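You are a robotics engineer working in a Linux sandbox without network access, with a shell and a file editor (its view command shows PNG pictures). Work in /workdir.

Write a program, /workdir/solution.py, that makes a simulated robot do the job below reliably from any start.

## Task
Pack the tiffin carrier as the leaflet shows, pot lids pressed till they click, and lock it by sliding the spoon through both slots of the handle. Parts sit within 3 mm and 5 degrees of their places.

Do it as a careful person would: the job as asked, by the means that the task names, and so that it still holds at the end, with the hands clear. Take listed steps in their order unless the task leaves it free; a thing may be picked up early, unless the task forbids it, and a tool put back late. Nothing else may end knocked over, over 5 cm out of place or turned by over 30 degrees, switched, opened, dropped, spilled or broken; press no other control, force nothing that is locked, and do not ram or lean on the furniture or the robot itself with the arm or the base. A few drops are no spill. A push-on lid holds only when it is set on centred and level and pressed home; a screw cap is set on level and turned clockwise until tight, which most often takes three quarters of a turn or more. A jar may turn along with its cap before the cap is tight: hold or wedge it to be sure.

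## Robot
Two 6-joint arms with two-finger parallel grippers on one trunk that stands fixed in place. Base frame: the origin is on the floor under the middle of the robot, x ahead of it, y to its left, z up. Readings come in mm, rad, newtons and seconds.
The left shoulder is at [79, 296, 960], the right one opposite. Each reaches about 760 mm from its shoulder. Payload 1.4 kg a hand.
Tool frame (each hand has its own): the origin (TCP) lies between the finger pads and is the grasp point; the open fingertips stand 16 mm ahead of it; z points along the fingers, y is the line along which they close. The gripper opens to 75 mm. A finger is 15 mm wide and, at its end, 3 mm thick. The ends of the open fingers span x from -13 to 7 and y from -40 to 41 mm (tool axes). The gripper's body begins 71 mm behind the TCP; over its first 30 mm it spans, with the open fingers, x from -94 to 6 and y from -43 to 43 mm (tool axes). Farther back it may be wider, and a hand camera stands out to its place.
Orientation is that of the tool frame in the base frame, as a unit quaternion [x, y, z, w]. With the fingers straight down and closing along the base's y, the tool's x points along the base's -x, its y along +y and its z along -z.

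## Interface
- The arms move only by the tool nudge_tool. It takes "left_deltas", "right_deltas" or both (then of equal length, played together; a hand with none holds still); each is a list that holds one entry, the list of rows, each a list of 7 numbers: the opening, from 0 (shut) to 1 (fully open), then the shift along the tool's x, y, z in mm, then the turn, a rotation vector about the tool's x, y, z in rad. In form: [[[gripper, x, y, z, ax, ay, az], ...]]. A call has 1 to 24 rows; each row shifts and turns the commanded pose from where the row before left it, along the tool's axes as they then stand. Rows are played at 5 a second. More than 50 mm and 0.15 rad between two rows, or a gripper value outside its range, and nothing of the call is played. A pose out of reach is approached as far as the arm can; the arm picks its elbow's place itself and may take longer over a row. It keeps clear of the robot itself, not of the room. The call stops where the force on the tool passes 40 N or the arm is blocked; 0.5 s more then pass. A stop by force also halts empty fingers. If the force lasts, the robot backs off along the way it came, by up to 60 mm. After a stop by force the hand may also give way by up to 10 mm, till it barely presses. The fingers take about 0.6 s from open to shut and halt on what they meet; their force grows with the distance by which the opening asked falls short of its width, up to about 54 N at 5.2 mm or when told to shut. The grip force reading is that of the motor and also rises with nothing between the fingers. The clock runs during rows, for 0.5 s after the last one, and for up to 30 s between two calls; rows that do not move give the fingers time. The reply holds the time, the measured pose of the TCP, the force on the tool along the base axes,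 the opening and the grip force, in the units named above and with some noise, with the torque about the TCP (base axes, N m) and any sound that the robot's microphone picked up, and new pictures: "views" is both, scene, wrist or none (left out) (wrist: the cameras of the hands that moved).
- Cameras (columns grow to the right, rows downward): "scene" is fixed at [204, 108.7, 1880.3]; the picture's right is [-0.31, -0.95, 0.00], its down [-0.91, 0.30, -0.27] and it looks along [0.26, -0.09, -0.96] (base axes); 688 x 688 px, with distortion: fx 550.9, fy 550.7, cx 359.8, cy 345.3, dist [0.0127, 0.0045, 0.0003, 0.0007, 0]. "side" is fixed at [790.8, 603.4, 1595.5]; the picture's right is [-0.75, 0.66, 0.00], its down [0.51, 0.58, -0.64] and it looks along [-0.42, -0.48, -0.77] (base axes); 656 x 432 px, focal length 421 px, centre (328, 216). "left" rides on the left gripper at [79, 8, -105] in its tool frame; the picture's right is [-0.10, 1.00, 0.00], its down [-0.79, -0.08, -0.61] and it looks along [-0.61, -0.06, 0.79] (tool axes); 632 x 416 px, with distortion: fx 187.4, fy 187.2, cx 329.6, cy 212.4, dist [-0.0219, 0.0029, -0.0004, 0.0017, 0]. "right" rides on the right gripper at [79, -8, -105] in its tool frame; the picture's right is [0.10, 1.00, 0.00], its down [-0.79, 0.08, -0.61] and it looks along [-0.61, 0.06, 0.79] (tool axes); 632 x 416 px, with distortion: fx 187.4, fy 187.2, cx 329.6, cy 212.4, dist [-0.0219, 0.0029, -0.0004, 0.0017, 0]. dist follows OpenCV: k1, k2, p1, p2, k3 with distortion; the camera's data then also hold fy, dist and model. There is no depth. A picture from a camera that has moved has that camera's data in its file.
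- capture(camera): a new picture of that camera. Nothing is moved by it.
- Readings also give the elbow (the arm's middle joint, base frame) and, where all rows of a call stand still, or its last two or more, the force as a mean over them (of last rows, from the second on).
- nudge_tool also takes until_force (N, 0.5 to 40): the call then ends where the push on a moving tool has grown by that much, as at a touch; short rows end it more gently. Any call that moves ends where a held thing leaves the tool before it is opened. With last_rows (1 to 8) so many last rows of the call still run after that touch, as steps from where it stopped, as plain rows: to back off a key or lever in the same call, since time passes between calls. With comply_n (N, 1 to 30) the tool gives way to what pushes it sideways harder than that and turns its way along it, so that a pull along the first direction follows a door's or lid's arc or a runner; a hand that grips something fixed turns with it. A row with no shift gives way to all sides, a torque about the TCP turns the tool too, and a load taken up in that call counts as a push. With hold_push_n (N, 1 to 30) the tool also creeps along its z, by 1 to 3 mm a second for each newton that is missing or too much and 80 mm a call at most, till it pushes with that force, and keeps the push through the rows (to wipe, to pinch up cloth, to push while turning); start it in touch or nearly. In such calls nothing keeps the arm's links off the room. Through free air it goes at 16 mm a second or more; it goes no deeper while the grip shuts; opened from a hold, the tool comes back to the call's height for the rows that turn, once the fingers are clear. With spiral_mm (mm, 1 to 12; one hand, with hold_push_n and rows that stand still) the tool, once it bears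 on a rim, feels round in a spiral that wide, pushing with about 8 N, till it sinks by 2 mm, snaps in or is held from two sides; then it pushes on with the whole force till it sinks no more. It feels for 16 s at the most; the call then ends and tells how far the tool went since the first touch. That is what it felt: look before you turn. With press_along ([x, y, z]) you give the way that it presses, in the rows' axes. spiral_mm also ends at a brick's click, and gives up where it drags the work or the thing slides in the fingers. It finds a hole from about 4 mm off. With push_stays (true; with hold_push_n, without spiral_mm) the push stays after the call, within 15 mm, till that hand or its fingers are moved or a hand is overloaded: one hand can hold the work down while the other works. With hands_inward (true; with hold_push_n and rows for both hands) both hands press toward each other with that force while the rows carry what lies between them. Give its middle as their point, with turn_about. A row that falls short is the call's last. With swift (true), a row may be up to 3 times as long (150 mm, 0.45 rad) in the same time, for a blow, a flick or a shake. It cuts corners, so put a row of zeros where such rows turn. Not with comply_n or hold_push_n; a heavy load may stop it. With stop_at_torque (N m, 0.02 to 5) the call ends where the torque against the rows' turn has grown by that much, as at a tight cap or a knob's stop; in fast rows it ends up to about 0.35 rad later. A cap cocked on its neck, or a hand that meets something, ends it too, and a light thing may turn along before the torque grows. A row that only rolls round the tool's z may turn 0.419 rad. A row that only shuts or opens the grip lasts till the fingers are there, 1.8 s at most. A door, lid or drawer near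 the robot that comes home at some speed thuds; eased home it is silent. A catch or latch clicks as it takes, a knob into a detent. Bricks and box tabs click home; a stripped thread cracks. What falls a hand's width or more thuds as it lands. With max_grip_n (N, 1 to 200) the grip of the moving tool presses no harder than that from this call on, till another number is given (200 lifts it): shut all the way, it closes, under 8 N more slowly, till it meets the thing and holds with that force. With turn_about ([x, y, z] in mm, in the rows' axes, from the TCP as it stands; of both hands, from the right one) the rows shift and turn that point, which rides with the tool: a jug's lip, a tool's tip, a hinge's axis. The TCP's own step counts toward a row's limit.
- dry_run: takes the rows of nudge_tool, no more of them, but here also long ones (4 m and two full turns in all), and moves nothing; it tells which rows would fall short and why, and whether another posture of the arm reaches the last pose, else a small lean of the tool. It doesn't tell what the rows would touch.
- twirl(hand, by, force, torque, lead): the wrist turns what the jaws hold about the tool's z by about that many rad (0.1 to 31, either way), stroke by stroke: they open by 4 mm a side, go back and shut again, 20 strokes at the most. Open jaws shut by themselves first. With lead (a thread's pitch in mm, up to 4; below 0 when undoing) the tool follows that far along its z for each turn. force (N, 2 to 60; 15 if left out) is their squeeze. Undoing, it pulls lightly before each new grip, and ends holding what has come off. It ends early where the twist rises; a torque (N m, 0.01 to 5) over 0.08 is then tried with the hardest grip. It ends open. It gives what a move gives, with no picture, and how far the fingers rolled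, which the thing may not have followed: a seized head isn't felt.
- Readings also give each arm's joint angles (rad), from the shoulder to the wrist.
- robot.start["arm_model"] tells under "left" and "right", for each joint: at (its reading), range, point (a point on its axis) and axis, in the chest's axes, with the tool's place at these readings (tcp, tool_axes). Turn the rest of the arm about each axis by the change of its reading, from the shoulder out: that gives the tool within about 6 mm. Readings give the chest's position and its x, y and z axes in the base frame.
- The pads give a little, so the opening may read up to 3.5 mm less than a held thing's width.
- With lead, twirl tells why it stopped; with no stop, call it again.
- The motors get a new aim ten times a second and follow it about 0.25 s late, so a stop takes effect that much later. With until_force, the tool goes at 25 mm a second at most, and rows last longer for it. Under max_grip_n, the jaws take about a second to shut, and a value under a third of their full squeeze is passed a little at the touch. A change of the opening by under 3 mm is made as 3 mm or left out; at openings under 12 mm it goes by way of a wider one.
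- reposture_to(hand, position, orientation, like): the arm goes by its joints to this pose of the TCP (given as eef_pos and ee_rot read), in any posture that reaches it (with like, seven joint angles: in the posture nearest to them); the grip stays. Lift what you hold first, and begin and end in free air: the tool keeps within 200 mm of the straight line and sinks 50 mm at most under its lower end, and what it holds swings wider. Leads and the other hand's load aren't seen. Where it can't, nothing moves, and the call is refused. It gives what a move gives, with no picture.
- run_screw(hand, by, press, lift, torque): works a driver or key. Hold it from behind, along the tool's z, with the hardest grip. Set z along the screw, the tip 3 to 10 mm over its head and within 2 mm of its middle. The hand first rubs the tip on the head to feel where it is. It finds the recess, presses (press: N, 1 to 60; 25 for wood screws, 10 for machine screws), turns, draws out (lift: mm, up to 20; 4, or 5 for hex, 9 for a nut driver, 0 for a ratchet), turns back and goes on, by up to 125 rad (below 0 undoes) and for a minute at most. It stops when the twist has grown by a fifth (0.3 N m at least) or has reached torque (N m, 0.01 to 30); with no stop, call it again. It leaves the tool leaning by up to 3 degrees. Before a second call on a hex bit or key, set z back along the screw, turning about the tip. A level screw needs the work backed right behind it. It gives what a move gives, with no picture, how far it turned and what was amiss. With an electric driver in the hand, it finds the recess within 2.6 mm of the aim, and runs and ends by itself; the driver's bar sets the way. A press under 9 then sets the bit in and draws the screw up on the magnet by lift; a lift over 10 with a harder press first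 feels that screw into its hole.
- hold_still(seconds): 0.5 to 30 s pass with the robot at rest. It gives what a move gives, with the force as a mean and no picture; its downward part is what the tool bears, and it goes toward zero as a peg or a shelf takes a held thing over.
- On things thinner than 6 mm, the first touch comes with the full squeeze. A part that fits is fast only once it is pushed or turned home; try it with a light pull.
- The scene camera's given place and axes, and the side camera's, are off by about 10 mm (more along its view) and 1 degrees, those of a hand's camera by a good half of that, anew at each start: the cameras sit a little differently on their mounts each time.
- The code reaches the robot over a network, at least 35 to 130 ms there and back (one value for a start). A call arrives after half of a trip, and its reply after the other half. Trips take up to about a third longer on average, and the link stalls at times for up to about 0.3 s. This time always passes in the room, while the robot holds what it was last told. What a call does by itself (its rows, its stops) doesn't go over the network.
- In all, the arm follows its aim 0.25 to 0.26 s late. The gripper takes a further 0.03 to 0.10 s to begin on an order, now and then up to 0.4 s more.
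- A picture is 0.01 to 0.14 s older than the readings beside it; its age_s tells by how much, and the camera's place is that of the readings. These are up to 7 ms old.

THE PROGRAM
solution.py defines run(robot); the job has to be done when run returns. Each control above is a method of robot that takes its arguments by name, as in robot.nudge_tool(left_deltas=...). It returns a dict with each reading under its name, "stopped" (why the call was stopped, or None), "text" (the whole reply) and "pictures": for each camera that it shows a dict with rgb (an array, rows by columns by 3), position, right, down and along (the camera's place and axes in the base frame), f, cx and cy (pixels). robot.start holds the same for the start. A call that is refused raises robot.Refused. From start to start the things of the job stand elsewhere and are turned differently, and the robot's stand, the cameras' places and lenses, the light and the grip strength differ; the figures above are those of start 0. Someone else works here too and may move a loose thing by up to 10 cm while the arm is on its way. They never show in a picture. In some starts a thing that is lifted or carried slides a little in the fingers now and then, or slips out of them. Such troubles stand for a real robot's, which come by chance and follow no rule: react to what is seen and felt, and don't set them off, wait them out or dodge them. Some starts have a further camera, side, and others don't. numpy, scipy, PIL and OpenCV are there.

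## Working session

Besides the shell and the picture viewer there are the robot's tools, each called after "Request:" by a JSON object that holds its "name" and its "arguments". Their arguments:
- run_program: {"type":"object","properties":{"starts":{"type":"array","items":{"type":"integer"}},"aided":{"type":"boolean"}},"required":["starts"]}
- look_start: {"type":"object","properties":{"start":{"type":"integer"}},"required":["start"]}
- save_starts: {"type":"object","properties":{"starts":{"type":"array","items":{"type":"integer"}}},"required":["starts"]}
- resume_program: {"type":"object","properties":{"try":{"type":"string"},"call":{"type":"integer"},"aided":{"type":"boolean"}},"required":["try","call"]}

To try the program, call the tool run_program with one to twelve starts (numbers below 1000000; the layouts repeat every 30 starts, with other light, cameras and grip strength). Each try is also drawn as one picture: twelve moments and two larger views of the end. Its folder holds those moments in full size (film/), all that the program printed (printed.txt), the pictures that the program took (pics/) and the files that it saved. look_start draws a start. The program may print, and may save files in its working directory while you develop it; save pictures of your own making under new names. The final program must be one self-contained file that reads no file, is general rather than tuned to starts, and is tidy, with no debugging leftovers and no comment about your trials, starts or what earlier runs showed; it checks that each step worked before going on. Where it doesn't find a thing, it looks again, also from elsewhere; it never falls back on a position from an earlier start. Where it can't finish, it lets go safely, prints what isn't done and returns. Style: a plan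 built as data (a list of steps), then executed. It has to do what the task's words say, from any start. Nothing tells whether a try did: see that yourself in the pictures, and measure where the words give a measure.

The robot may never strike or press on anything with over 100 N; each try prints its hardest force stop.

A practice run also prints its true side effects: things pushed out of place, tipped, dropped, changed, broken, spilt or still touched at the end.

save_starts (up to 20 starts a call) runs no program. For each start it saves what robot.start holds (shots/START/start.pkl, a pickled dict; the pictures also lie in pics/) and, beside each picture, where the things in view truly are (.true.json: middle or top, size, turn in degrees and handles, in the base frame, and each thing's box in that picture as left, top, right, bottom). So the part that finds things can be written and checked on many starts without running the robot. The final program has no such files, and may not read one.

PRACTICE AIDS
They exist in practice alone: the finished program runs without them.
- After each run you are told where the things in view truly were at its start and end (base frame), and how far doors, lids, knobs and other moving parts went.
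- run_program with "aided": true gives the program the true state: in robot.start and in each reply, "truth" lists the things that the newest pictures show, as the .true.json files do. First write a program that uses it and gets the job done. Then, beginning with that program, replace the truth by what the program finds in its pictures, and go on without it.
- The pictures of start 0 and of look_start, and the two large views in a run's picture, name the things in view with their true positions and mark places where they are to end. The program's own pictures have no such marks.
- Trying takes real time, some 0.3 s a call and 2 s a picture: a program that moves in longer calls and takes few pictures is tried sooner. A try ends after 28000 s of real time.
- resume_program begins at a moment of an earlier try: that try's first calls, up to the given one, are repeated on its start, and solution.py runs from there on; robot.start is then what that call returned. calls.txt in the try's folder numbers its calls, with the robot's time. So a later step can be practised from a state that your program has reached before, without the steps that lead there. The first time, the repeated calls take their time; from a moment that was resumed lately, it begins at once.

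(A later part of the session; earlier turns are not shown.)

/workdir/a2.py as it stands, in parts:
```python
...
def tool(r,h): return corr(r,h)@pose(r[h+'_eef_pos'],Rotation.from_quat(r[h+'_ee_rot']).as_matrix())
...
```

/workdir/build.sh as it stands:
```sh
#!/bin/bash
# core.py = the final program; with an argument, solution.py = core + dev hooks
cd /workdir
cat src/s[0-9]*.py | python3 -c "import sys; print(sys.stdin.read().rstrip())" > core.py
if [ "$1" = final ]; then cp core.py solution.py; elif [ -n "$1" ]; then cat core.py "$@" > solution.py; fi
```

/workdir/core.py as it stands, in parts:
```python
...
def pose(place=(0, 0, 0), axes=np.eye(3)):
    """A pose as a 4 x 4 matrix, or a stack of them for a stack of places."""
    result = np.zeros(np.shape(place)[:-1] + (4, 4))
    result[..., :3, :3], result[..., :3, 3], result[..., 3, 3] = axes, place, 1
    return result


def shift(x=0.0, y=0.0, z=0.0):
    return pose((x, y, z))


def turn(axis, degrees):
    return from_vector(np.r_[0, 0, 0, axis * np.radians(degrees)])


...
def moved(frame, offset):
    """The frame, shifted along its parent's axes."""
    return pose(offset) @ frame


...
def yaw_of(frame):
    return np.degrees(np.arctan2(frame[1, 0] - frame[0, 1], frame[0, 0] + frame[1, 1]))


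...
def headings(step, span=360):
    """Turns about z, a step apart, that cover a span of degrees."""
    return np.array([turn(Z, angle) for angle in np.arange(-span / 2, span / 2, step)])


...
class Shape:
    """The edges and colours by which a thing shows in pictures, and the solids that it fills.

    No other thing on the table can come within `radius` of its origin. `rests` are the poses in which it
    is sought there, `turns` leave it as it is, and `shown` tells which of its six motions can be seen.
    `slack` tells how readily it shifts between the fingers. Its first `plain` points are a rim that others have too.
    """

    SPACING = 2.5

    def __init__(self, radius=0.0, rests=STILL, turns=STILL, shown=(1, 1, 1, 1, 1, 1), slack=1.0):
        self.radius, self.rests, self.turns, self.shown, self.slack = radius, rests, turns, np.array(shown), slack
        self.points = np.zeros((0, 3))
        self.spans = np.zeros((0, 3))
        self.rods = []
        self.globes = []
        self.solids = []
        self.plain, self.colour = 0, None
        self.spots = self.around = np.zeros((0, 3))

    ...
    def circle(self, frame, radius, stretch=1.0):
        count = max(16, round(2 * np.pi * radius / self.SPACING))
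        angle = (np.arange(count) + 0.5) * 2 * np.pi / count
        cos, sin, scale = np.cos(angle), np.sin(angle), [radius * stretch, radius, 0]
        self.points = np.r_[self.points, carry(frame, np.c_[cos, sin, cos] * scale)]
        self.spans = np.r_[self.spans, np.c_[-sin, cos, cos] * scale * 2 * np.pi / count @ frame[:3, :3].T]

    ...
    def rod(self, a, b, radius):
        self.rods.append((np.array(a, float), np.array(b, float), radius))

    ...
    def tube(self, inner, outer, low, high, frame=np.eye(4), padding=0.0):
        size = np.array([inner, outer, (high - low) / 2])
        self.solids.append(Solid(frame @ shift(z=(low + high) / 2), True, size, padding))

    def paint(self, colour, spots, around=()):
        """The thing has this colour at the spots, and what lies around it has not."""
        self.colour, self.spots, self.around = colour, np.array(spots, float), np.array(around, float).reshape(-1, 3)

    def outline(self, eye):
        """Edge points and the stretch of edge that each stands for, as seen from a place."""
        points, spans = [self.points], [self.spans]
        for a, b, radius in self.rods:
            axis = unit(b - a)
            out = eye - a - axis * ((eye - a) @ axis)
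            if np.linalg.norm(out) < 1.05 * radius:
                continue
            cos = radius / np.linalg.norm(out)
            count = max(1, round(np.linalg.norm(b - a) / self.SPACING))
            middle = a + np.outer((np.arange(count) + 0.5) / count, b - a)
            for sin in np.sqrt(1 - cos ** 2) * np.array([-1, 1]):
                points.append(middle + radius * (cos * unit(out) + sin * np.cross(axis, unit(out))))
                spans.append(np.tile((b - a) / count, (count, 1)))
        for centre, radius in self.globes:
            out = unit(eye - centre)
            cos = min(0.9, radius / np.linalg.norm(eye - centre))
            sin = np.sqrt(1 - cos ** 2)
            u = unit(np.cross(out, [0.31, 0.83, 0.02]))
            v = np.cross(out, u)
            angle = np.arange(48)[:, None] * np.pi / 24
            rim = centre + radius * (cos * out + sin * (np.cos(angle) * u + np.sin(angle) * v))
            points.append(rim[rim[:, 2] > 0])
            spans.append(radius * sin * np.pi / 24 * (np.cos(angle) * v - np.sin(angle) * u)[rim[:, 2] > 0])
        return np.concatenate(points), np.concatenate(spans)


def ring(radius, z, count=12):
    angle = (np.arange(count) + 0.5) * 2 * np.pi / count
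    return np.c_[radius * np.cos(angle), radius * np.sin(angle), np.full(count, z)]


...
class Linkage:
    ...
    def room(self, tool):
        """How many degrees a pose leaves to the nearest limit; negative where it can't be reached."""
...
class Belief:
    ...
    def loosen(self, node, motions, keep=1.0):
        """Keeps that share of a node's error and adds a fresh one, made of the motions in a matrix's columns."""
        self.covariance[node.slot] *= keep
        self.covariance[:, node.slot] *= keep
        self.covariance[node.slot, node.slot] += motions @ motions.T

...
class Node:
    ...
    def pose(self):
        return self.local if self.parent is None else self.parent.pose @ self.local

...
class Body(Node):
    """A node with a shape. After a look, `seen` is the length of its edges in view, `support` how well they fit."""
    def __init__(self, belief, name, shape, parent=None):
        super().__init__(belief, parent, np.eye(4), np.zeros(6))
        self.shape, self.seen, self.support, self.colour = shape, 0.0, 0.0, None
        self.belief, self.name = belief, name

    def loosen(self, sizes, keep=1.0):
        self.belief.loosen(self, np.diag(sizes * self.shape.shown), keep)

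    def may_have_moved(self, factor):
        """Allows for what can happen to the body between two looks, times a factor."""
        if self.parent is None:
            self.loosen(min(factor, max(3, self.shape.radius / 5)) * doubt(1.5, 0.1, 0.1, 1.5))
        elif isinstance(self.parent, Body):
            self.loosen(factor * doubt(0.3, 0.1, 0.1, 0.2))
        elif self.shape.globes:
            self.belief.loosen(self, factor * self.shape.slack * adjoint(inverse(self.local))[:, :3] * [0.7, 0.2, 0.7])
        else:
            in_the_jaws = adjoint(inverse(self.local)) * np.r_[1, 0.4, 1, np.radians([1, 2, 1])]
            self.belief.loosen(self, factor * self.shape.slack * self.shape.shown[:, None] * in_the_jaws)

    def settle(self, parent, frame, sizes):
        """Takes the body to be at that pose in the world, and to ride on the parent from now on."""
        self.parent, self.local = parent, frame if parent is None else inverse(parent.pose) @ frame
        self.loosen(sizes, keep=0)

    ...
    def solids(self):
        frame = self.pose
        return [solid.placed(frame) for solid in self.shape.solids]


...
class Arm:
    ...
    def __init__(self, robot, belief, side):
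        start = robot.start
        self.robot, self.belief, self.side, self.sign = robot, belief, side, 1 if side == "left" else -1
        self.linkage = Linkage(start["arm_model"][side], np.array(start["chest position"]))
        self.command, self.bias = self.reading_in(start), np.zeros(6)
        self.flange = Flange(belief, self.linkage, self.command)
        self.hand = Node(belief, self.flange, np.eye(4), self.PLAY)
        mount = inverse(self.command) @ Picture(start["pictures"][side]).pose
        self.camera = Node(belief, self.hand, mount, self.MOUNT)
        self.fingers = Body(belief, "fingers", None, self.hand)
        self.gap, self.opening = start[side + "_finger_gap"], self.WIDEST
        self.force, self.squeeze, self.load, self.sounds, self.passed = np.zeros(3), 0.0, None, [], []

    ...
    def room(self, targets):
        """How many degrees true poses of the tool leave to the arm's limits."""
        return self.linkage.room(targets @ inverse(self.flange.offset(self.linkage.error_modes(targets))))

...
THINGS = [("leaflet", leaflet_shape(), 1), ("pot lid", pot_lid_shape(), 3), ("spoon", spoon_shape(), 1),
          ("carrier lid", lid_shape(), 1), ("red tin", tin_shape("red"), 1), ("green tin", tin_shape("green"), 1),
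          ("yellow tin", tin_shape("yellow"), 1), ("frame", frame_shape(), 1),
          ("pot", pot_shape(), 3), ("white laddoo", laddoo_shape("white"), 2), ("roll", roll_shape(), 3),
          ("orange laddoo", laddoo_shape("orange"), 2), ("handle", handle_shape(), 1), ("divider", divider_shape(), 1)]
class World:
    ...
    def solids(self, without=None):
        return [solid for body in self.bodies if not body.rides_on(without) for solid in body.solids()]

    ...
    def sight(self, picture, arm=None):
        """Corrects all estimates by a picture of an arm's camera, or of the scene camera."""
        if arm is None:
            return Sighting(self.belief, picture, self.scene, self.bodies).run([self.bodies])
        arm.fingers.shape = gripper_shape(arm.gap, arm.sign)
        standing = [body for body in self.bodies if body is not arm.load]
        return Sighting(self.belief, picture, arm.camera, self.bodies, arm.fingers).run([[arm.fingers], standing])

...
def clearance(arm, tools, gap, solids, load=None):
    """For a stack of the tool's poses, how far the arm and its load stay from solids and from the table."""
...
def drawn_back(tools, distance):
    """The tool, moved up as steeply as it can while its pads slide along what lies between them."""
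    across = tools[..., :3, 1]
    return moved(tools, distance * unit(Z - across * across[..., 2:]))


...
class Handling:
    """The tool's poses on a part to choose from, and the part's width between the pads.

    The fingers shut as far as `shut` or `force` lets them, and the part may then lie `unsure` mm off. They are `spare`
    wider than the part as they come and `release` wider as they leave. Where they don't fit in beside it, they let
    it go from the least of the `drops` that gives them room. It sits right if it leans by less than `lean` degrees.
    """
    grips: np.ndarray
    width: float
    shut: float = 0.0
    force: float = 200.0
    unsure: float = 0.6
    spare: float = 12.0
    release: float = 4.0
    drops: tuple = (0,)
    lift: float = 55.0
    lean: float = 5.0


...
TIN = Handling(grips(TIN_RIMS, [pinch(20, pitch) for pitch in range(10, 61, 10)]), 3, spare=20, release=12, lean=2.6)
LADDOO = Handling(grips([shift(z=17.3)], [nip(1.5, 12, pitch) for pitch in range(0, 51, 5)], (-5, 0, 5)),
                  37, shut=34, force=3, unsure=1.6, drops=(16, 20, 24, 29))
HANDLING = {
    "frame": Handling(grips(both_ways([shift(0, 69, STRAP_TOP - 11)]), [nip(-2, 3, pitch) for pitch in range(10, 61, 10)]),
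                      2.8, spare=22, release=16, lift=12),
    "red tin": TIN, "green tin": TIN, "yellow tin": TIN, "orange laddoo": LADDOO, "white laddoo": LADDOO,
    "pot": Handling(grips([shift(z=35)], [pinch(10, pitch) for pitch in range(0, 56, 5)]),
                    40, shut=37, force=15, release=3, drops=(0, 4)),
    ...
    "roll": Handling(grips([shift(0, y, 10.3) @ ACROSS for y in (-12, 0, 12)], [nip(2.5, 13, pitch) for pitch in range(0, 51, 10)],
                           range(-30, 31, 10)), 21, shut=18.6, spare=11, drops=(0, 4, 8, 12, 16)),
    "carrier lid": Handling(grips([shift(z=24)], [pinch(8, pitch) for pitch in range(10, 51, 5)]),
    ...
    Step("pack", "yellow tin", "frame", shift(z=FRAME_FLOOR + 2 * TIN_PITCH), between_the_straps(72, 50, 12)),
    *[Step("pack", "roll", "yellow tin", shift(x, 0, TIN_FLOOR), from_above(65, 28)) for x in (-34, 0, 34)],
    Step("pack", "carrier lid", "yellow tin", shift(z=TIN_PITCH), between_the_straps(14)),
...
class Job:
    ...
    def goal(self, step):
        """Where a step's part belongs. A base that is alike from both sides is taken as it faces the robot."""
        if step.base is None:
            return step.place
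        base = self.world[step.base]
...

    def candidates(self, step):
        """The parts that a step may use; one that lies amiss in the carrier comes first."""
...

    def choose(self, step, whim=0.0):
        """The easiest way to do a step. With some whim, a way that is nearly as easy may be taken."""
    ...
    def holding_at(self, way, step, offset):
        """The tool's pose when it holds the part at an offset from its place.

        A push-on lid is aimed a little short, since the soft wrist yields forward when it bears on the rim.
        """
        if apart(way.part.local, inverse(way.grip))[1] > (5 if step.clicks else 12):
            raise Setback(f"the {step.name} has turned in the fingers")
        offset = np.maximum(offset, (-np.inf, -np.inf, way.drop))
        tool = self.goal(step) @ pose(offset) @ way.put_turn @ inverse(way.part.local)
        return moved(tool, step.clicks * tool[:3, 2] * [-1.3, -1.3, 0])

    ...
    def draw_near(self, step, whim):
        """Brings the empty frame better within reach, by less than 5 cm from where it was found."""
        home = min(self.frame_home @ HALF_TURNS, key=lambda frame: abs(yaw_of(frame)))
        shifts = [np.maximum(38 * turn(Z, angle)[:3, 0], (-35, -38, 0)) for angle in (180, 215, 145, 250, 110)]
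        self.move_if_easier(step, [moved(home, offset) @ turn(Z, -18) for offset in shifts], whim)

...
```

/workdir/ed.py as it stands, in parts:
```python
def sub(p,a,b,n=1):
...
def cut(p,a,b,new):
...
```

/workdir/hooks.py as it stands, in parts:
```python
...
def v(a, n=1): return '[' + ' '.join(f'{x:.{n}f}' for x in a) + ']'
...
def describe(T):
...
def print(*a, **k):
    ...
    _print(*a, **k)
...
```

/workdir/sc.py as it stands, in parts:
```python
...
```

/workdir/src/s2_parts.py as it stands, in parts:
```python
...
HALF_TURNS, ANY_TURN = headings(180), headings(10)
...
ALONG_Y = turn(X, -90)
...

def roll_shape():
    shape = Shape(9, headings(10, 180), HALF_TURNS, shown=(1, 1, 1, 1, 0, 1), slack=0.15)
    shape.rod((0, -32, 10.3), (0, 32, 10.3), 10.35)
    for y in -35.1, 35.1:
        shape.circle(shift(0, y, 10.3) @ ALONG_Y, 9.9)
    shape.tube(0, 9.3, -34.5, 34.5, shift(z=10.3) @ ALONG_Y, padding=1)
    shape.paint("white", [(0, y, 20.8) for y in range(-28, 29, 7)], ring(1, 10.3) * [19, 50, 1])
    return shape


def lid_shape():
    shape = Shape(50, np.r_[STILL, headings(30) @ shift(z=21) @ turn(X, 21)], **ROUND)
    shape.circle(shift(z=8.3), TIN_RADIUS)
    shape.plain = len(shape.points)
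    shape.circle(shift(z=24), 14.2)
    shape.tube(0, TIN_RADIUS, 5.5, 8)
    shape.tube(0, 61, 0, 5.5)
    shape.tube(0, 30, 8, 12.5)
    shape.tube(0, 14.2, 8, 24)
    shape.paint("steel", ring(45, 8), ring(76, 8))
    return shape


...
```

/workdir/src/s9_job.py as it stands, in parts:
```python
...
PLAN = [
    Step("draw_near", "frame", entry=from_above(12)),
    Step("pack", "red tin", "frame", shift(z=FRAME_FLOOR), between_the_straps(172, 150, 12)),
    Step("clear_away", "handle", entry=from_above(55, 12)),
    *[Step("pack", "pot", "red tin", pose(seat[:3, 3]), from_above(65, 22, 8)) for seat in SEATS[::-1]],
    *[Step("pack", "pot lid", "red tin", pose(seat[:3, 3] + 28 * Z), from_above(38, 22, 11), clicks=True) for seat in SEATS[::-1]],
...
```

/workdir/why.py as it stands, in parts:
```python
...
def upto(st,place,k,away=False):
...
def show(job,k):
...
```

```bash
cd /workdir; cat hooks.py; cat mk.py; cat ed.py; cat sc3.py
```

```text
# ================= DEV HOOKS =================
import pickle, time, base64, zlib, traceback, os
np.set_printoptions(precision=1, suppress=True, linewidth=200)
_print = print
class G: T = {}; robot = None; calls = 0; looks = 0; f = None; t0 = time.time(); last = None; limit = 9999; fails = 0
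def log(*a, loud=False):
    _print(*a, file=G.f, flush=True)
    if loud: _print(*a)
class Proxy:
    start = property(lambda s: G.robot.start)
    def __getattr__(s, name):
        if name.startswith('__'): raise AttributeError(name)
        def call(**k):
            if G.calls > G.limit: raise Abort('too many calls')
            t = time.time(); r = getattr(G.robot, name)(**k); u = G.T.setdefault(name[:3], [0, 0]); G.dt = time.time() - t; u[0] += 1; u[1] += round(time.time() - t, 1); G.calls += 1; G.last = r
            if name == 'capture': G.data = r['pictures'][k['camera']]
            return r
        return call
import sys, types
_m = sys.modules.get('core') if __name__ == 'core' else types.ModuleType('core')
for _k, _v in list(globals().items()):
    if isinstance(_v, type) and _v.__module__ == __name__: _v.__module__ = 'core'; setattr(_m, _k, _v)
sys.modules['core'] = _m
Body.__getstate__ = lambda b: {**b.__dict__, 'shape': b.shape if b.name == 'fingers' else None}
def _set(b, d):
    b.__dict__.update(d); b.shape = {n: s for n, s, _ in THINGS}.get(b.name, b.shape)
Body.__setstate__ = _set
def six(T): v = to_vector(T); return np.r_[v[:3], np.degrees(v[3:])]
def wrap(cls, name, after=None, before=None):
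    f = getattr(cls, name)
    def g(*a, **k):
        if before: before(*a, **k)
        try: r = f(*a, **k)
        except Setback as e:
            if after and name in ('play',): after('STOP ' + str(e), *a, **k)
            raise
        if after: after(r, *a, **k)
        return r
    setattr(cls, name, g)
BASEKEYS = ('stopped', 'text', 'time_s', 'pictures', 'chest')
TN = {'pot': 'chutney pot', 'roll': 'pitha roll', 'divider': 'cross divider', 'white laddoo': 'white coconut laddoo', 'handle': 'carrier handle', 'spoon': 'locking spoon'}
def true_of(b, truth=None):
    c = [t for t in truth or G.last.get('truth', ()) if t['name'] == TN.get(b.name, b.name)]
    if not c: return ''
    t = min(c, key=lambda t: np.linalg.norm(t['centre'] - b.pose[:3, 3])); return 'T[%d %d %d y%d t%d]' % (*t['centre'], t['yaw'], t['tilt'])
def v(a, n=1): return '[' + ' '.join(f'{x:.{n}f}' for x in a) + ']'
def a_play(r, arm, commands, **k):
    c = commands[-1]; rd = arm.flange.reading; L = G.last
    extra = {a: b for a, b in L.items() if not a.startswith(BASEKEYS + ('left_', 'right_', 'truth')) and 'allow' not in a}
    log(f'   c{G.calls} {arm.side[0]}{len(commands)} t{L["time_s"]:.1f} r{G.dt:.1f}', v(arm.pose[:3, 3]), 'lag', v(c[:3, 3] - rd[:3, 3]), '%.1f' % apart(c, rd)[1], 'F', v(arm.force, 0), f'g{arm.gap}/{L[arm.side + "_finger_force"]:.0f}', true_of(arm.load) if arm.load else '', r or '', extra or '', k or '')
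    if r: log(L['text'][:1500])
wrap(Arm, 'play', a_play)
def a_creep(r, arm, target, *a, **k): m = arm.miss(target); log('   creep ->', v(m[:3]), v(np.degrees(m[3:])), '' if r else 'SHORT')
wrap(Arm, 'creep', a_creep)
def b_sight(w, picture, arm=None):
    G.before = {b: b.local.copy() for b in w.bodies}; G.hb = arm.pose if arm else None; G.looks += 1
    if DUMP:
        rob = w.robot; pickle.dump((zlib.compress(pickle.dumps((w, arm))), G.data, G.last.get('truth')), open(f'L{G.looks:03d}.pkl', 'wb'))
def a_sight(r, w, picture, arm=None):
    txt = ''
    for b in w.bodies:
        d = six(inverse(G.before[b]) @ b.local)
        if b in G.focus or (b.seen > 100 and b.support < .25): txt += f' | {b.name} {b.seen:.0f} s{b.support:.2f} c{-1 if b.colour is None else b.colour:.1f} d{v(d)}'
    log(f'  LOOK {G.looks} c{G.calls}', arm.side[0] + ' hand%s fg%.2f' % (v(six(inverse(G.hb) @ arm.pose)), arm.fingers.support) if arm else 'scene', txt)
    if DUMP: pickle.dump((picture.pose, [(b.name, b.pose, b.seen, b.support) for b in w.bodies], arm and (arm.pose, arm.gap, arm.sign)), open(f'P{G.looks:03d}.pkl', 'wb'))
G.focus = ()
wrap(World, 'sight', a_sight, b_sight)
wrap(Job, 'watch', None, lambda job, arm, *b, **k: setattr(G, 'focus', b))
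wrap(World, 'locate', None, lambda w, s, p: log(' locate', [b.name for b in s] if len(s) < 9 else 'all', len(p)))
def describe(T):
    z = T[:3, 2]; y = T[:3, 1]; h = np.degrees(np.arctan2(-y[0], y[1])); zz = inverse(turn(Z, h))[:3, :3] @ z
    return 'h%.0f p%.0f r%.0f' % (h, np.degrees(np.arcsin(zz[0])), np.degrees(np.arcsin(y[2])))
G.quiet = False
def a_choose(way, job, step, *a, **k):
    if G.quiet: return
    log(f' WAY {step.name} {way.arm.side} cost {way.cost:.1f} drop {way.drop} from', way.part.pose[:3, 3], 'pick', describe(way.origin @ way.grip), 'put', describe(job.goal(step) @ way.put_turn @ way.grip), 'grip', way.grip[:3, 3])
wrap(Job, 'choose', a_choose)
def a_reh(r, job, place, limit): log(' REHEARSE', v(six(place)), '%.1f' % r, 'cpu %.0f' % time.process_time())
_reh = Job.rehearse
def rehearse(job, step, place, limit=np.inf):
    G.quiet = True; r = _reh(job, step, place, limit); G.quiet = False; a_reh(r, job, place, limit); return r
Job.rehearse = rehearse
wrap(Job, 'misfit', lambda r, job, part, step: log('  MISFIT', part.name, v(r), v(six(inverse(job.goal(step)) @ part.pose))))
def print(*a, **k):
    if 'file' not in k: _print('!!', *a, file=G.f, flush=True)
    _print(*a, **k)
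def tpose(t): return pose(t['centre']) @ turn(Z, t['yaw'])
def report(job, step):
    F = job.frame.pose; txt = ''
    log('  FRAME', v(six(F)), *[f'| {b.name} {v(six(inverse(F) @ b.pose))} {true_of(b)}' for b in job.packed][-2:])
    truth = (G.last or {}).get('truth') or ()
    if step.action != 'pack' or not job.packed or not truth: return
    b = job.packed[-1]; ref = [t for t in truth if t['name'] == ('red tin' if step.name.startswith('pot') or step.name == 'green tin' else 'green tin')]
    mine = [t for t in truth if t['name'] == TN.get(b.name, b.name)]
    if mine and ref:
        t = min(mine, key=lambda t: np.linalg.norm(t['centre'] - b.pose[:3, 3])); R = pose(ref[0]['centre']) @ turn(Z, (ref[0]['yaw'] + 180) % 180 - 90)
        log('  TRUE', b.name, v(carry(inverse(R), t['centre'])), 'yaw %.0f tilt %.0f' % ((t['yaw'] - yaw_of(R)) % 180 - 90, t['tilt']), 'basetilt', ref[0]['tilt'], 'est', v(six(inverse(job.goal(step)) @ b.pose)), 'goal', v(step.place[:3, 3]))
class Abort(Exception): pass
Job.ATTEMPTS = 4
def run(robot):
    G.robot = robot; G.f = open('log.txt', 'w'); first = 0
    key = round(robot.start['left_eef_pos'][0] + robot.start['right_eef_pos'][1], 1); steps = SUBSETS.get(key, SUBSETS[None])
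    log('BEGIN', time.time(), key, steps)
    try:
        if STATE: job, first, G.calls, G.looks = pickle.loads(zlib.decompress(base64.b64decode(STATE)))
        else: job = Job(Proxy())
        G.limit = G.calls + 150 + 27 * len([k for k in steps if k >= first])
        for k in [k for k in steps if k >= first]:
            open(f'S{k:02d}.bin', 'wb').write(zlib.compress(pickle.dumps((job, k, G.calls, G.looks))))
            log(f'STEP {k} {PLAN[k].name} call {G.calls} real {time.time() - G.t0:.0f} cpu {time.process_time():.0f}', {a: (b[0], round(b[1])) for a, b in G.T.items()})
            ok = job.do(PLAN[k]); report(job, PLAN[k])
            if not ok:
                log('FAILED', k, PLAN[k].name, loud=True); G.fails += 1; job.finish()
                if G.fails > 2 or any(a.load for a in job.world.arms) or PLAN[k].name.endswith('tin'): break
                job.packed += job.candidates(PLAN[k])[:1]
        open(f'S{k + 1:02d}.bin', 'wb').write(zlib.compress(pickle.dumps((job, k + 1, G.calls, G.looks))))
        job.finish(); log('DONE call', G.calls, loud=True)
    except Exception:
        log(traceback.format_exc()[-1500:]); print(traceback.format_exc().splitlines()[-1])
    log('END', G.calls, round(time.time() - G.t0), round(time.process_time()), G.T, (G.last or {}).get('time_s'), time.time())
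# mk.py SPEC [run step]: builds the dev solution.py. SPEC like "0-22" or "0-22;5:0,1,9,15-22" (per start subsets); with run and step it holds the state saved before that step
import sys,base64,subprocess,re,os,pickle
subprocess.run(['./build.sh']); state=''; S={}
for part in sys.argv[1].split(';'):
    who,_,ks=part.rpartition(':'); ks=[k for r in ks.split(',') for k in range(int(r.split('-')[0]),int(r.split('-')[-1])+1)]
    for n in who.split(',') if who else [None]:
        if n is not None: s=pickle.load(open(f'shots/{n}/start.pkl','rb')); n=round(float(s['left_eef_pos'][0]+s['right_eef_pos'][1]),1)
        S[n]=ks
if len(sys.argv)>3:
    import glob; d=glob.glob(f'runs/{sys.argv[2]}*')[0]; k=int(sys.argv[3]); state=base64.b64encode(open(f'{d}/S{k:02d}.bin','rb').read()).decode()
    print(d,[l for l in open(d+'/log.txt') if l.startswith((f'STEP {k} ','DONE'))])
extra=open('extra.py').read() if os.environ.get('X') else ''
open('solution.py','w').write(open('core.py').read()+open('hooks.py').read()+extra+f'\nSUBSETS={S}\nDUMP={os.environ.get("DUMP",1)}\nSTATE="{state}"\n')
def sub(p,a,b,n=1):
    p=p if '.' in p else __import__('glob').glob(f'/workdir/src/s{p}_*.py')[0]
    s=open(p).read(); assert a in s,(p,a); assert n!=1 or s.count(a)==1,('many',p,a); open(p,'w').write(s.replace(a,b))
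def cut(p,a,b,new):
    p=p if '.' in p else __import__('glob').glob(f'/workdir/src/s{p}_*.py')[0]
    s=open(p).read(); i=s.index(a); j=s.index(b,i) if b else len(s); open(p,'w').write(s[:i]+new+s[j:])
# offline: rehearsal and dry plan with routes on saved worlds
from sc import *
import time
G.f=sys.stdout; print=core._print
def detail(job,step,way):
    H=HANDLING[step.name]; a=way.arm; T=way.origin@way.grip; P=moved(job.goal(step)@way.put_turn@way.grip,way.drop*Z); w=job.world
    c=lambda T,g,wo:clearance(a,T[None],g,w.solids(wo))[0]
    return f'{step.name[:7]} {a.side[0]} c{way.cost:.0f} d{way.drop} {describe(T)} r{a.room(T[None])[0]:.0f} c{c(T,H.width+H.spare,None):.0f} > {describe(P)} r{a.room(P[None])[0]:.0f} c{c(P,H.width+H.release,way.part):.1f}'
def jump(arm,T): arm.flange.read(arm.flange.reading_for(T))
def trav(w,arm,T):
    try: r=route(arm,T,w.solids(arm.load)); s=str([round(float(c)) for _,c in r])
    except Setback as e: s='NOWAY'
    jump(arm,T); return s
def move(job,step,whim):
    w=job.world; job.way=way=job.choose(step); arm,part=way.arm,way.part; H=HANDLING[step.name]; txt=detail(job,step,way)
    for a in w.arms:
        if a is not arm: txt+=' park'*(trav(w,a,a.parking())=='NOWAY')
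    part.local=job.homes[part]=way.origin; T=part.pose@way.grip; r1=trav(w,arm,drawn_back(T,55)); jump(arm,T); part.settle(arm.hand,part.pose,np.zeros(6)); arm.load=part; arm.gap=H.width; jump(arm,moved(T,H.lift*Z))
    r2=trav(w,arm,job.holding_at(way,step,step.entry[0])); P=job.holding_at(way,step,(0,0,0))
    part.settle(step.base and w[step.base],job.goal(step)@way.put_turn,np.zeros(6)); arm.load=None; arm.gap=H.width+H.release; jump(arm,drawn_back(P,30))
    if VERB or way.cost-.5*way.drop>14 or 'NOWAY' in r1+r2 or 'park' in txt or step.base is None: print('  ',txt,r1,r2)
Job.move=move; VERB=os.environ.get('V')
if __name__=="__main__":
  for st in map(int,sys.argv[1:]):
    job,w=load(st); job.frame_home=job.frame.pose; job.homes={}; print('START',st,v(job.frame.pose[:2,3],0))
    for step in PLAN:
        try: getattr(job,step.action)(step,0)
        except Setback as e: print('  ',e); p=job.candidates(step)[0]; p.settle(w[step.base],job.goal(step),np.zeros(6)); job.packed.append(p)
```

```bash
cd /workdir; cat > e.py <<'EOF'
from ed import *
sub('1','''    `slack` tells how readily it shifts between the fingers. Its first `plain` points are a rim that others have too.
    """''','''    `slack` tells how readily it shifts between the fingers, and `gripped` is the shape that it has there.
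    Its first `plain` points are a rim that other things have too. All its edges are stretched by `scale`.
    """''')
sub('1','''        self.plain, self.colour = 0, None
''','''        self.plain, self.colour, self.scale, self.gripped = 0, None, np.ones(3), self
''')
sub('1','''        points, spans = [self.points], [self.spans]
        for a, b, radius in self.rods:''','''        eye, points, spans = eye / self.scale, [self.points], [self.spans]
        for a, b, radius in self.rods:''')
sub('1','''        return np.concatenate(points), np.concatenate(spans)''','''        return np.concatenate(points) * self.scale, np.concatenate(spans) * self.scale''')
cut('2','def roll_shape','def lid_shape','''def roll_shape(width=1.0):
    """A roll, squashed to a part of its width."""
    shape = Shape(9, headings(10, 180), HALF_TURNS, shown=(1, 1, 1, 1, 0, 1), slack=0.15)
    shape.rod((0, -32, 10.3), (0, 32, 10.3), 10.35)
    for side, (y, radius) in product((-1, 1), ((34.3, 10.25), (36.6, 5.45))):
        shape.circle(shift(0, side * y, 10.3) @ ALONG_Y, radius)
    shape.tube(0, 10.3 * width - 1, -32.8, 32.8, shift(z=10.3) @ ALONG_Y, padding=1)
    shape.paint("white", [(0, y, 20.8) for y in range(-28, 29, 7)], ring(1, 10.3) * [19, 50, 1])
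    shape.scale[0], shape.gripped = width, roll_shape(0.895) if width == 1 else shape
    return shape


''')
sub('5','''        self.shape, self.seen, self.support, self.colour = shape, 0.0, 0.0, None
        self.belief, self.name = belief, name
''','''        self.belief, self.name, self.own_shape = belief, name, shape
        self.seen, self.support, self.colour = 0.0, 0.0, None

    @property
    def in_hand(self):
        return self.parent is not None and not isinstance(self.parent, Body)

    @property
    def shape(self):
        return self.own_shape.gripped if self.in_hand else self.own_shape
''')
sub('5','''        elif isinstance(self.parent, Body):
            self.loosen(factor''','''        elif not self.in_hand:
            self.loosen(factor''')
sub('7','arm.fingers.shape = gripper_shape','arm.fingers.own_shape = gripper_shape')
sub('7','Body(belief, "fingers", None, self.hand)','Body(belief, "fingers", Shape(), self.hand)')
sub('hooks.py','''Body.__getstate__ = lambda b: {**b.__dict__, 'shape': b.shape if b.name == 'fingers' else None}
def _set(b, d):
    b.__dict__.update(d); b.shape = {n: s for n, s, _ in THINGS}.get(b.name, b.shape)''','''Body.__getstate__ = lambda b: {**b.__dict__, 'own_shape': b.own_shape if b.name == 'fingers' else None}
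def _set(b, d):
    b.__dict__.update(d); b.own_shape = {n: s for n, s, _ in THINGS}.get(b.name, d.get('own_shape', d.get('shape')))
def _sets(s, d): s.__dict__.update({'scale': np.ones(3), 'gripped': s, **d})
Shape.__setstate__ = _sets''')
sub('9','''    it go from the least of the `drops` that gives them room. It sits right if it leans by less than `lean` degrees.''',
'''    it go from the least of the `drops` that gives them room, and it follows a slanting pad for `skid` mm as it falls.
    It sits right if it leans by less than `lean` degrees.''')
sub('9','''    lift: float = 55.0
''','''    skid: float = 0.0
    lift: float = 55.0
''')
sub('9','''range(-30, 31, 10)), 21, shut=18.6, spare=11, drops=(0, 4, 8, 12, 16)),''','''range(-20, 21, 10)), 21, shut=18.6, spare=11, drops=(0, 4, 8, 12, 16), skid=8),''')
sub('9','''for x in (-34, 0, 34)],''','''for x in (34, 0, -34)],''')
sub('9','''        return moved(tool, step.clicks * tool[:3, 2] * [-1.3, -1.3, 0])''','''        skid = (drawn_back(tool, min(way.drop, HANDLING[step.name].skid)) - tool)[:3, 3]
        return moved(tool, (skid - 1.3 * step.clicks * tool[:3, 2]) * [1, 1, 0])''')
sub('9','''for pitch in range(0, 51, 5)], (-5, 0, 5)),''','''for pitch in range(0, 51, 5)], range(-10, 11, 5)),''')
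sub('9','turn(Z, -18)','turn(Z, -16)')
EOF
python3 e.py; ./build.sh; grep -n "\.shape = \|\.shape=" *.py | grep -v "^core\|^solution" | head; cat sc.py | head -30; cat why.py
```

```text
cal.py:59:                    if L2.shape==L.shape and abs(L2-L).max()>0: J.append(dot(sl[:,:3],((L2-L)[ok]*1e3)@T[:3,:3].T)[:,None]); ix.append(N0+j); q=abs(L2-L)[ok].max(1)>0; stat.setdefault(names[j],np.zeros(2)); stat[names[j]]+=[(trust*wt)[q].sum(),wt[q].sum()]
cal2.py:34:            if a.shape==b.shape and np.abs(a-b).max()>1e-6: D[n][k]=s
cal3.py:37:            if a.shape==b.shape and np.abs(a-b).max()>1e-6: D[n][k]=s
cal3.py:43:            if b.name=='roll': b.shape=S['roll']
e.py:42:sub('7','arm.fingers.shape = gripper_shape','arm.fingers.own_shape = gripper_shape')
e.py:46:    b.__dict__.update(d); b.shape = {n: s for n, s, _ in THINGS}.get(b.name, b.shape)''','''Body.__getstate__ = lambda b: {**b.__dict__, 'own_shape': b.own_shape if b.name == 'fingers' else None}
off.py:18:        if arm: arm.hand.local=inverse(arm.flange.pose)@A[0]; arm.camera.local=inverse(A[0])@C; arm.fingers.shape=gripper_shape(arm.gap,arm.sign)
tw.py:54:            fg.shape=gripper_shape(gap,1 if h=='left' else -1); t=time.time()
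# feasibility scan: sc.py dx,dy,yaw starts
from off import *
class Fake:
    def __init__(s,L): s.start=L[0][2]
def load(st):
    L=pickle.load(open(f'runs/008_start{st}/log.pkl','rb')); job=Job(Fake(L)); w=job.world
    w.belief,w.bodies,w.scene,A=pickle.load(open(f'v/w{st}.pkl','rb')); job.frame=w['frame']
    for a,n in zip(w.arms,A): a.flange,a.hand,a.camera,a.fingers=n; a.belief=w.belief
    for a in w.arms: a.flange.read(a.flange.reading_for(a.parking()))
    return job,w
if __name__=='__main__':
  for st in map(int,sys.argv[2:]):
    job,w=load(st); dx,dy,yw=map(float,sys.argv[1].split(',')); F=job.frame; F.local=moved(F.local,(dx,dy,0))@turn(Z,yw); out=''
    for step in PLAN:
        parts=[b for b in w.bodies if b.name==step.name and b.parent is None]
        try: way=job.choose(step,parts); part=way.part; out+=f' {step.name[:2]}{way.arm.side[0].upper()}{way.cost-.5*way.drop:.0f}'+(f'/{way.drop}' if way.drop else '')
        except Setback as e: part=parts[0]; out+=f' {step.name[:2]}--'
        part.settle(w[step.base],job.goal(step),np.zeros(6))
    print(f'{st:2}',out,flush=True)
from sc3 import *
def why(w,arm,T,gap,without=None):
    own=gripper_balls(gap); P=carry(T,own[:,:3]); r=own[:,3]; out=[((P[:,2]-r-759).min(),'table',own[(P[:,2]-r).argmin()])]
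    for b in w.bodies:
        if not b.rides_on(without):
            d=np.min([s.distance(P) for s in b.solids()],0)-r; out.append((d.min(),b.name,own[d.argmin()]))
    return ' | '.join(f'{n} {d:.1f} {v(p,0)}' for d,n,p in sorted(out,key=lambda o:o[0])[:3])
def upto(st,place,k,away=False):
    job,w=load(st); job.frame.local=moved(square(job.frame),(*place[:2],0))@turn(Z,place[2]); job.homes={}
    if away: w['handle'].local=job.spare_place()
    for step in PLAN[:k]:
        if step.action=='pack':
            try: p=job.choose(step).part
            except Setback: p=job.candidates(step)[0]
            p.settle(w[step.base],job.goal(step),np.zeros(6)); job.packed.append(p)
    return job,w
def show(job,k):
    step=PLAN[k]; way=job.choose(step); H=HANDLING[step.name]; print(detail(job,step,way)); w=job.world
    print('   pick',why(w,way.arm,way.origin@way.grip,H.width+H.spare))
    print('   put ',why(w,way.arm,moved(job.goal(step)@way.put_turn@way.grip,(way.drop-4*step.clicks)*Z),H.width+H.release,way.part))
```

```bash
cd /workdir; export OMP_NUM_THREADS=1; sed -i 's/arm.fingers.shape=/arm.fingers.own_shape=/' off.py; (V=1 python3 sc3.py 3 > v/a3.txt 2>&1 &) ; V=1 python3 sc3.py 4 > v/a4.txt 2>&1; sleep 20; cat v/a3.txt v/a4.txt
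```

```text
START 3 [606 59]
 REHEARSE [606.4 59.0 759.2 0.2 -0.1 1.1] 364.0 cpu 5
 REHEARSE [571.4 59.0 759.2 0.2 -0.0 -14.9] 43.8 cpu 10
 REHEARSE [575.3 37.2 759.2 0.2 -0.0 -14.9] 10.7 cpu 15
 REHEARSE [575.3 80.8 759.2 0.2 -0.0 -14.9] 31.7 cpu 17
 REHEARSE [593.4 23.3 759.2 0.2 -0.0 -14.9] 15.3 cpu 21
 REHEARSE [593.4 94.7 759.2 0.2 -0.0 -14.9] 12.0 cpu 22
   frame l c5 d0 h1 p40 r0 r19 c11 > h-15 p40 r0 r24 c25.0 [25] [21]
   red tin l c4 d0 h-39 p40 r-0 r43 c9 > h-55 p40 r0 r49 c2.7 [9, 25] [13]
 REHEARSE [482.5 57.2 759.1 0.0 0.0 0.8] 149.6 cpu 28
 REHEARSE [487.1 402.0 759.0 0.0 0.0 0.0] 10.7 cpu 33
   handle l c2 d0 h-89 p-0 r30 r58 c6 > h-90 p0 r30 r19 c25.0 [8, 25] [21, 25, 14]
   pot l c10 d4 h-50 p35 r-0 r41 c6 > h-75 p35 r0 r20 c1.2 [14] [24, 4]
   pot r c10 d0 h-50 p40 r0 r40 c6 > h45 p40 r0 r27 c0.9 [25] [25, 9]
   pot l c3 d0 h-50 p40 r0 r25 c6 > h-15 p40 r0 r25 c11.4 [25, 25] [25, 19, 15]
   pot lid l c14 d0 h-40 p35 r-0 r18 c6 > h-85 p35 r0 r12 c0.3 [19, 15, 25] [6, 6]
   pot lid r c14 d0 h-0 p35 r-0 r67 c6 > h55 p35 r0 r14 c0.3 [25, 25] [19, 6]
   pot lid r c7 d0 h30 p45 r-0 r54 c6 > h-5 p45 r0 r17 c4.3 [9, 25] [25, 25, 9]
   carrier l c5 d0 h-51 p20 r19 r36 c3 > h-0 p30 r0 r41 c25.0 [25] [24]
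   green t l c2 d0 h-59 p40 r0 r19 c9 > h-75 p40 r0 r39 c18.6 [20] [25, 23]
   divider r c14 d0 h46 p50 r0 r39 c10 > h30 p50 r0 r30 c1.1 [25] [25, 14, 7]
   orange  r c18 d24 h10 p40 r-10 r72 c6 > h55 p40 r-10 r18 c2.8 [5, 25, 25] [12, 25, 14]
   orange  r c24 d24 h0 p45 r-10 r46 c6 > h-15 p45 r-10 r11 c1.8 [16, 19] [25, 25, 7]
   white l r c21 d20 h-30 p45 r5 r60 c6 > h-5 p45 r5 r18 c1.6 [8, 25] [25, 17, 24, 4]
   white l r c18 d24 h-10 p35 r5 r27 c6 > h-15 p35 r5 r15 c3.3 [1, 10, 25] [25, 12]
   yellow  l c2 d0 h-39 p40 r0 r36 c9 > h-55 p40 r0 r35 c19.0 [25, 25] [20]
   roll r c20 d8 h-89 p40 r-20 r23 c-1 > h75 p40 r-20 r19 c3.4 [25] [25, 20]
   roll r c11 d8 h-89 p40 r-10 r25 c5 > h75 p40 r-10 r17 c4.2 [16, 20] [25, 25]
   roll r c18 d16 h-89 p40 r-0 r25 c6 > h75 p40 r-0 r14 c2.5 [16, 25] [25, 13]
   carrier l c6 d0 h-10 p40 r0 r62 c3 > h-25 p40 r0 r23 c25.0 [25] [25, 13, 8]
   handle l c2 d0 h90 p0 r-45 r47 c6 > h75 p0 r-45 r21 c25.0 [8] [25, 19]
   spoon r c3 d0 h91 p40 r-0 r40 c7 > h75 p40 r-0 r23 c19.8 [25, 25] [10]
START 4 [541 -87]
 REHEARSE [541.0 -86.9 759.1 0.0 0.1 2.0] 88.0 cpu 10
 REHEARSE [506.0 -86.9 759.1 -0.0 0.1 -14.0] 0.6 cpu 21
   frame r c1 d0 h2 p30 r0 r34 c11 > h-14 p30 r-0 r42 c25.0 [25] [25]
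   red tin r c8 d0 h47 p50 r0 r12 c8 > h36 p50 r0 r64 c3.3 [4, 25] [13]
 REHEARSE [418.1 -86.8 759.1 -0.0 0.0 0.4] 6.8 cpu 32
 REHEARSE [424.7 258.8 758.9 0.0 0.0 0.0] 0.6 cpu 44
   handle l c2 d0 h-90 p0 r45 r30 c6 > h-90 p0 r45 r40 c25.0 [25, 25] [25, 25, 15]
   pot r c4 d0 h40 p5 r0 r48 c6 > h56 p5 r0 r33 c4.1 [25] [25, 25, 4]
   pot r c8 d4 h-60 p35 r0 r43 c6 > h56 p35 r0 r60 c1.9 [4, 8, 25] [25, 9]
   pot r c3 d0 h-70 p25 r-0 r54 c6 > h-14 p25 r-0 r39 c7.1 [7, 16] [25, 17, 15]
   pot lid r c3 d0 h10 p5 r-0 r52 c6 > h56 p5 r0 r32 c4.3 [19, 25, 14] [25, 11, 5]
   pot lid r c13 d0 h-90 p-0 r-0 r44 c6 > h-94 p0 r-0 r4 c0.7 [4, 17, 25] [12, 1]
   pot lid r c3 d0 h20 p20 r-0 r64 c6 > h-14 p20 r-0 r29 c4.3 [0, 18] [25, 25, 15]
   green t l c4 d0 h-60 p40 r0 r44 c9 > h-74 p40 r-0 r29 c18.6 [25] [25, 23]
   divider r c10 d0 h46 p50 r-0 r41 c10 > h31 p50 r0 r72 c1.1 [25] [25, 23, 11, 7]
   orange  r c17 d24 h-10 p40 r-5 r73 c6 > h66 p40 r-5 r54 c3.4 [7, 25, 25] [14, 12]
   orange  r c16 d24 h90 p5 r-10 r14 c6 > h96 p5 r-10 r39 c4.3 [21, 25, 25, 25] [25, 25, 14]
   white l r c15 d20 h-20 p20 r-0 r38 c6 > h-14 p20 r-0 r22 c3.1 [4, 25] [25, 11, 19]
   white l r c15 d20 h-20 p30 r-0 r28 c6 > h-14 p30 r-0 r53 c3.0 [19, 9] [23, 12]
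   yellow  r c1 d0 h71 p20 r-0 r33 c9 > h56 p20 r0 r38 c24.7 [19, 25] [15]
   roll r c7 d8 h-89 p20 r-10 r52 c6 > h76 p20 r-10 r33 c4.6 [17, 25] [25, 20]
   roll r c7 d8 h-89 p30 r-0 r47 c6 > h76 p30 r0 r38 c6.2 [17, 24] [25, 18]
   roll r c8 d8 h-90 p30 r10 r52 c5 > h76 p30 r10 r32 c4.4 [25, 23] [25, 20]
   carrier r c6 d0 h40 p40 r0 r27 c3 > h-4 p40 r-0 r54 c25.0 [8, 25, 12] [19, 24, 8]
   handle r c3 d0 h90 p30 r-45 r23 c6 > h76 p30 r-45 r54 c25.0 [13] [25, 19]
   spoon r c2 d0 h90 p20 r-0 r38 c7 > h76 p20 r0 r22 c9.9 [5, 25] [11]
```

```bash
cd /workdir; export OMP_NUM_THREADS=1; cat > t1.py <<'EOF'
from why import *
square=lambda f: min(f.pose@HALF_TURNS,key=lambda T:abs(yaw_of(T)))
import why as W; W.square=square
job,w=upto(3,(-31.1,-21.8,-16),17,True)
for k in 17,18,19:
    show(job,k); step=PLAN[k]; way=job.choose(step); H=HANDLING['roll']
    # table of costs by roll and drop
    arm=way.arm; goal=job.goal(step); parts=job.candidates(step); turns=HALF_TURNS
    for gi,g in enumerate(H.grips):
        T=goal@turns@g
        if abs(g[1,3])>8 and 0: continue
        row=[]
        for ti in range(2):
            if arm.room(T[ti][None])[0]<2: continue
            cl=[clearance(arm,np.array([moved(T[ti],d*Z),drawn_back(moved(T[ti],d*Z),30)]),25,w.solids(parts[0])).min() for d in (4,8,12,16)]
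            pk=max(min(clearance(arm,(p.pose@t@g)[None],32,w.solids())[0],arm.room((p.pose@t@g)[None])[0]) for p in parts for t in turns)
            if max(cl)>1.5 and pk>-2: print('    ',describe(T[ti]),v(g[:3,3],0),'room %.0f'%arm.room(T[ti][None])[0],v(cl),'pick %.1f'%pk)
    p=way.part; p.settle(w[step.base],job.goal(step),np.zeros(6)); job.packed.append(p)
EOF
python3 t1.py
```

```text
roll r c20 d8 h-89 p40 r-20 r23 c-1 > h75 p40 r-20 r19 c3.4
   pick table -1.3 [6 17 16 1] | roll 5.7 [-1 -17 16 1] | roll 12.3 [3 22 -24 6]
   put  frame 3.4 [10 0 -120 7] | yellow tin 3.7 [6 14 16 1] | green tin 19.3 [6 -14 16 1]
     h75 p30 r-20 [-4 -16 22] room 14 [1.7 2.6 2.6 2.6] pick -0.2
     h75 p30 r-20 [-4 -4 22] room 10 [1.7 3.7 6.7 10.2] pick -0.2
     h75 p40 r-20 [-4 -6 21] room 24 [-0.6 1.2 1.5 1.5] pick -0.6
     h75 p40 r-10 [-2 -6 22] room 9 [-1.1 1.1 1.5 1.5] pick 4.9
     h75 p30 r-20 [-4 8 22] room 5 [1.7 3.7 6.7 10.2] pick -0.2
     h75 p40 r-20 [-4 6 21] room 20 [1.0 3.4 6.1 9.3] pick -0.6
     h75 p40 r-10 [-2 6 22] room 6 [1.6 4.2 7.1 8.6] pick 4.9
roll r c11 d8 h-89 p40 r-10 r25 c5 > h75 p40 r-10 r17 c4.2
   pick table 1.4 [6 17 16 1] | roll 5.7 [-1 17 16 1] | roll 17.8 [4 21 -16 5]
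   put  yellow tin 4.2 [6 14 16 1] | frame 8.5 [10 0 -120 7] | roll 8.7 [6 -14 16 1]
     h75 p20 r-20 [-4 -14 23] room 8 [1.9 3.8 6.9 10.5] pick 0.5
     h75 p30 r-20 [-4 -16 22] room 25 [-2.6 0.6 2.6 3.1] pick -0.2
     h75 p30 r-10 [-2 -16 23] room 10 [1.6 2.6 2.6 2.7] pick 5.3
     h75 p20 r-20 [-4 -2 23] room 4 [1.9 3.8 6.9 10.5] pick 0.5
     h75 p30 r-20 [-4 -4 22] room 21 [1.7 3.7 6.7 10.2] pick -0.2
     h75 p30 r-10 [-2 -4 23] room 6 [1.6 4.4 8.0 11.9] pick 5.3
     h75 p40 r-20 [-4 -6 21] room 36 [-4.3 -0.8 1.4 1.5] pick -0.6
     h75 p40 r-10 [-2 -6 22] room 22 [1.5 1.5 1.5 1.5] pick 4.9
     h75 p40 r-0 [-0 -6 22] room 7 [1.5 1.5 1.5 1.5] pick 5.7
     h75 p30 r-20 [-4 8 22] room 16 [1.7 3.7 6.7 10.2] pick -0.2
     h75 p40 r-20 [-4 6 21] room 32 [-0.1 1.6 4.6 8.1] pick -0.6
     h75 p40 r-10 [-2 6 22] room 18 [1.6 4.2 7.9 11.7] pick 4.9
     h75 p40 r-0 [-0 6 22] room 4 [2.3 6.0 9.7 11.4] pick 5.7
roll r c18 d16 h-89 p40 r-0 r25 c6 > h75 p40 r-0 r14 c2.5
   pick table 4.4 [6 17 16 1] | roll 5.7 [-1 -17 16 1] | red tin 134.5 [90 0 -113 27]
   put  yellow tin 2.5 [2 19 -28 7] | frame 8.9 [5 -43 -85 6] | roll 11.4 [6 -14 16 1]
     h75 p30 r-0 [-0 -4 23] room 3 [-2.7 -0.9 1.1 2.9] pick 5.7
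     h75 p40 r10 [2 -6 22] room 6 [-1.1 1.1 1.5 1.5] pick 4.9
     h75 p40 r-0 [-0 6 22] room 16 [-3.3 -1.8 0.9 2.5] pick 5.7
     h75 p40 r10 [2 6 22] room 3 [1.6 4.2 7.1 8.6] pick 4.9
```

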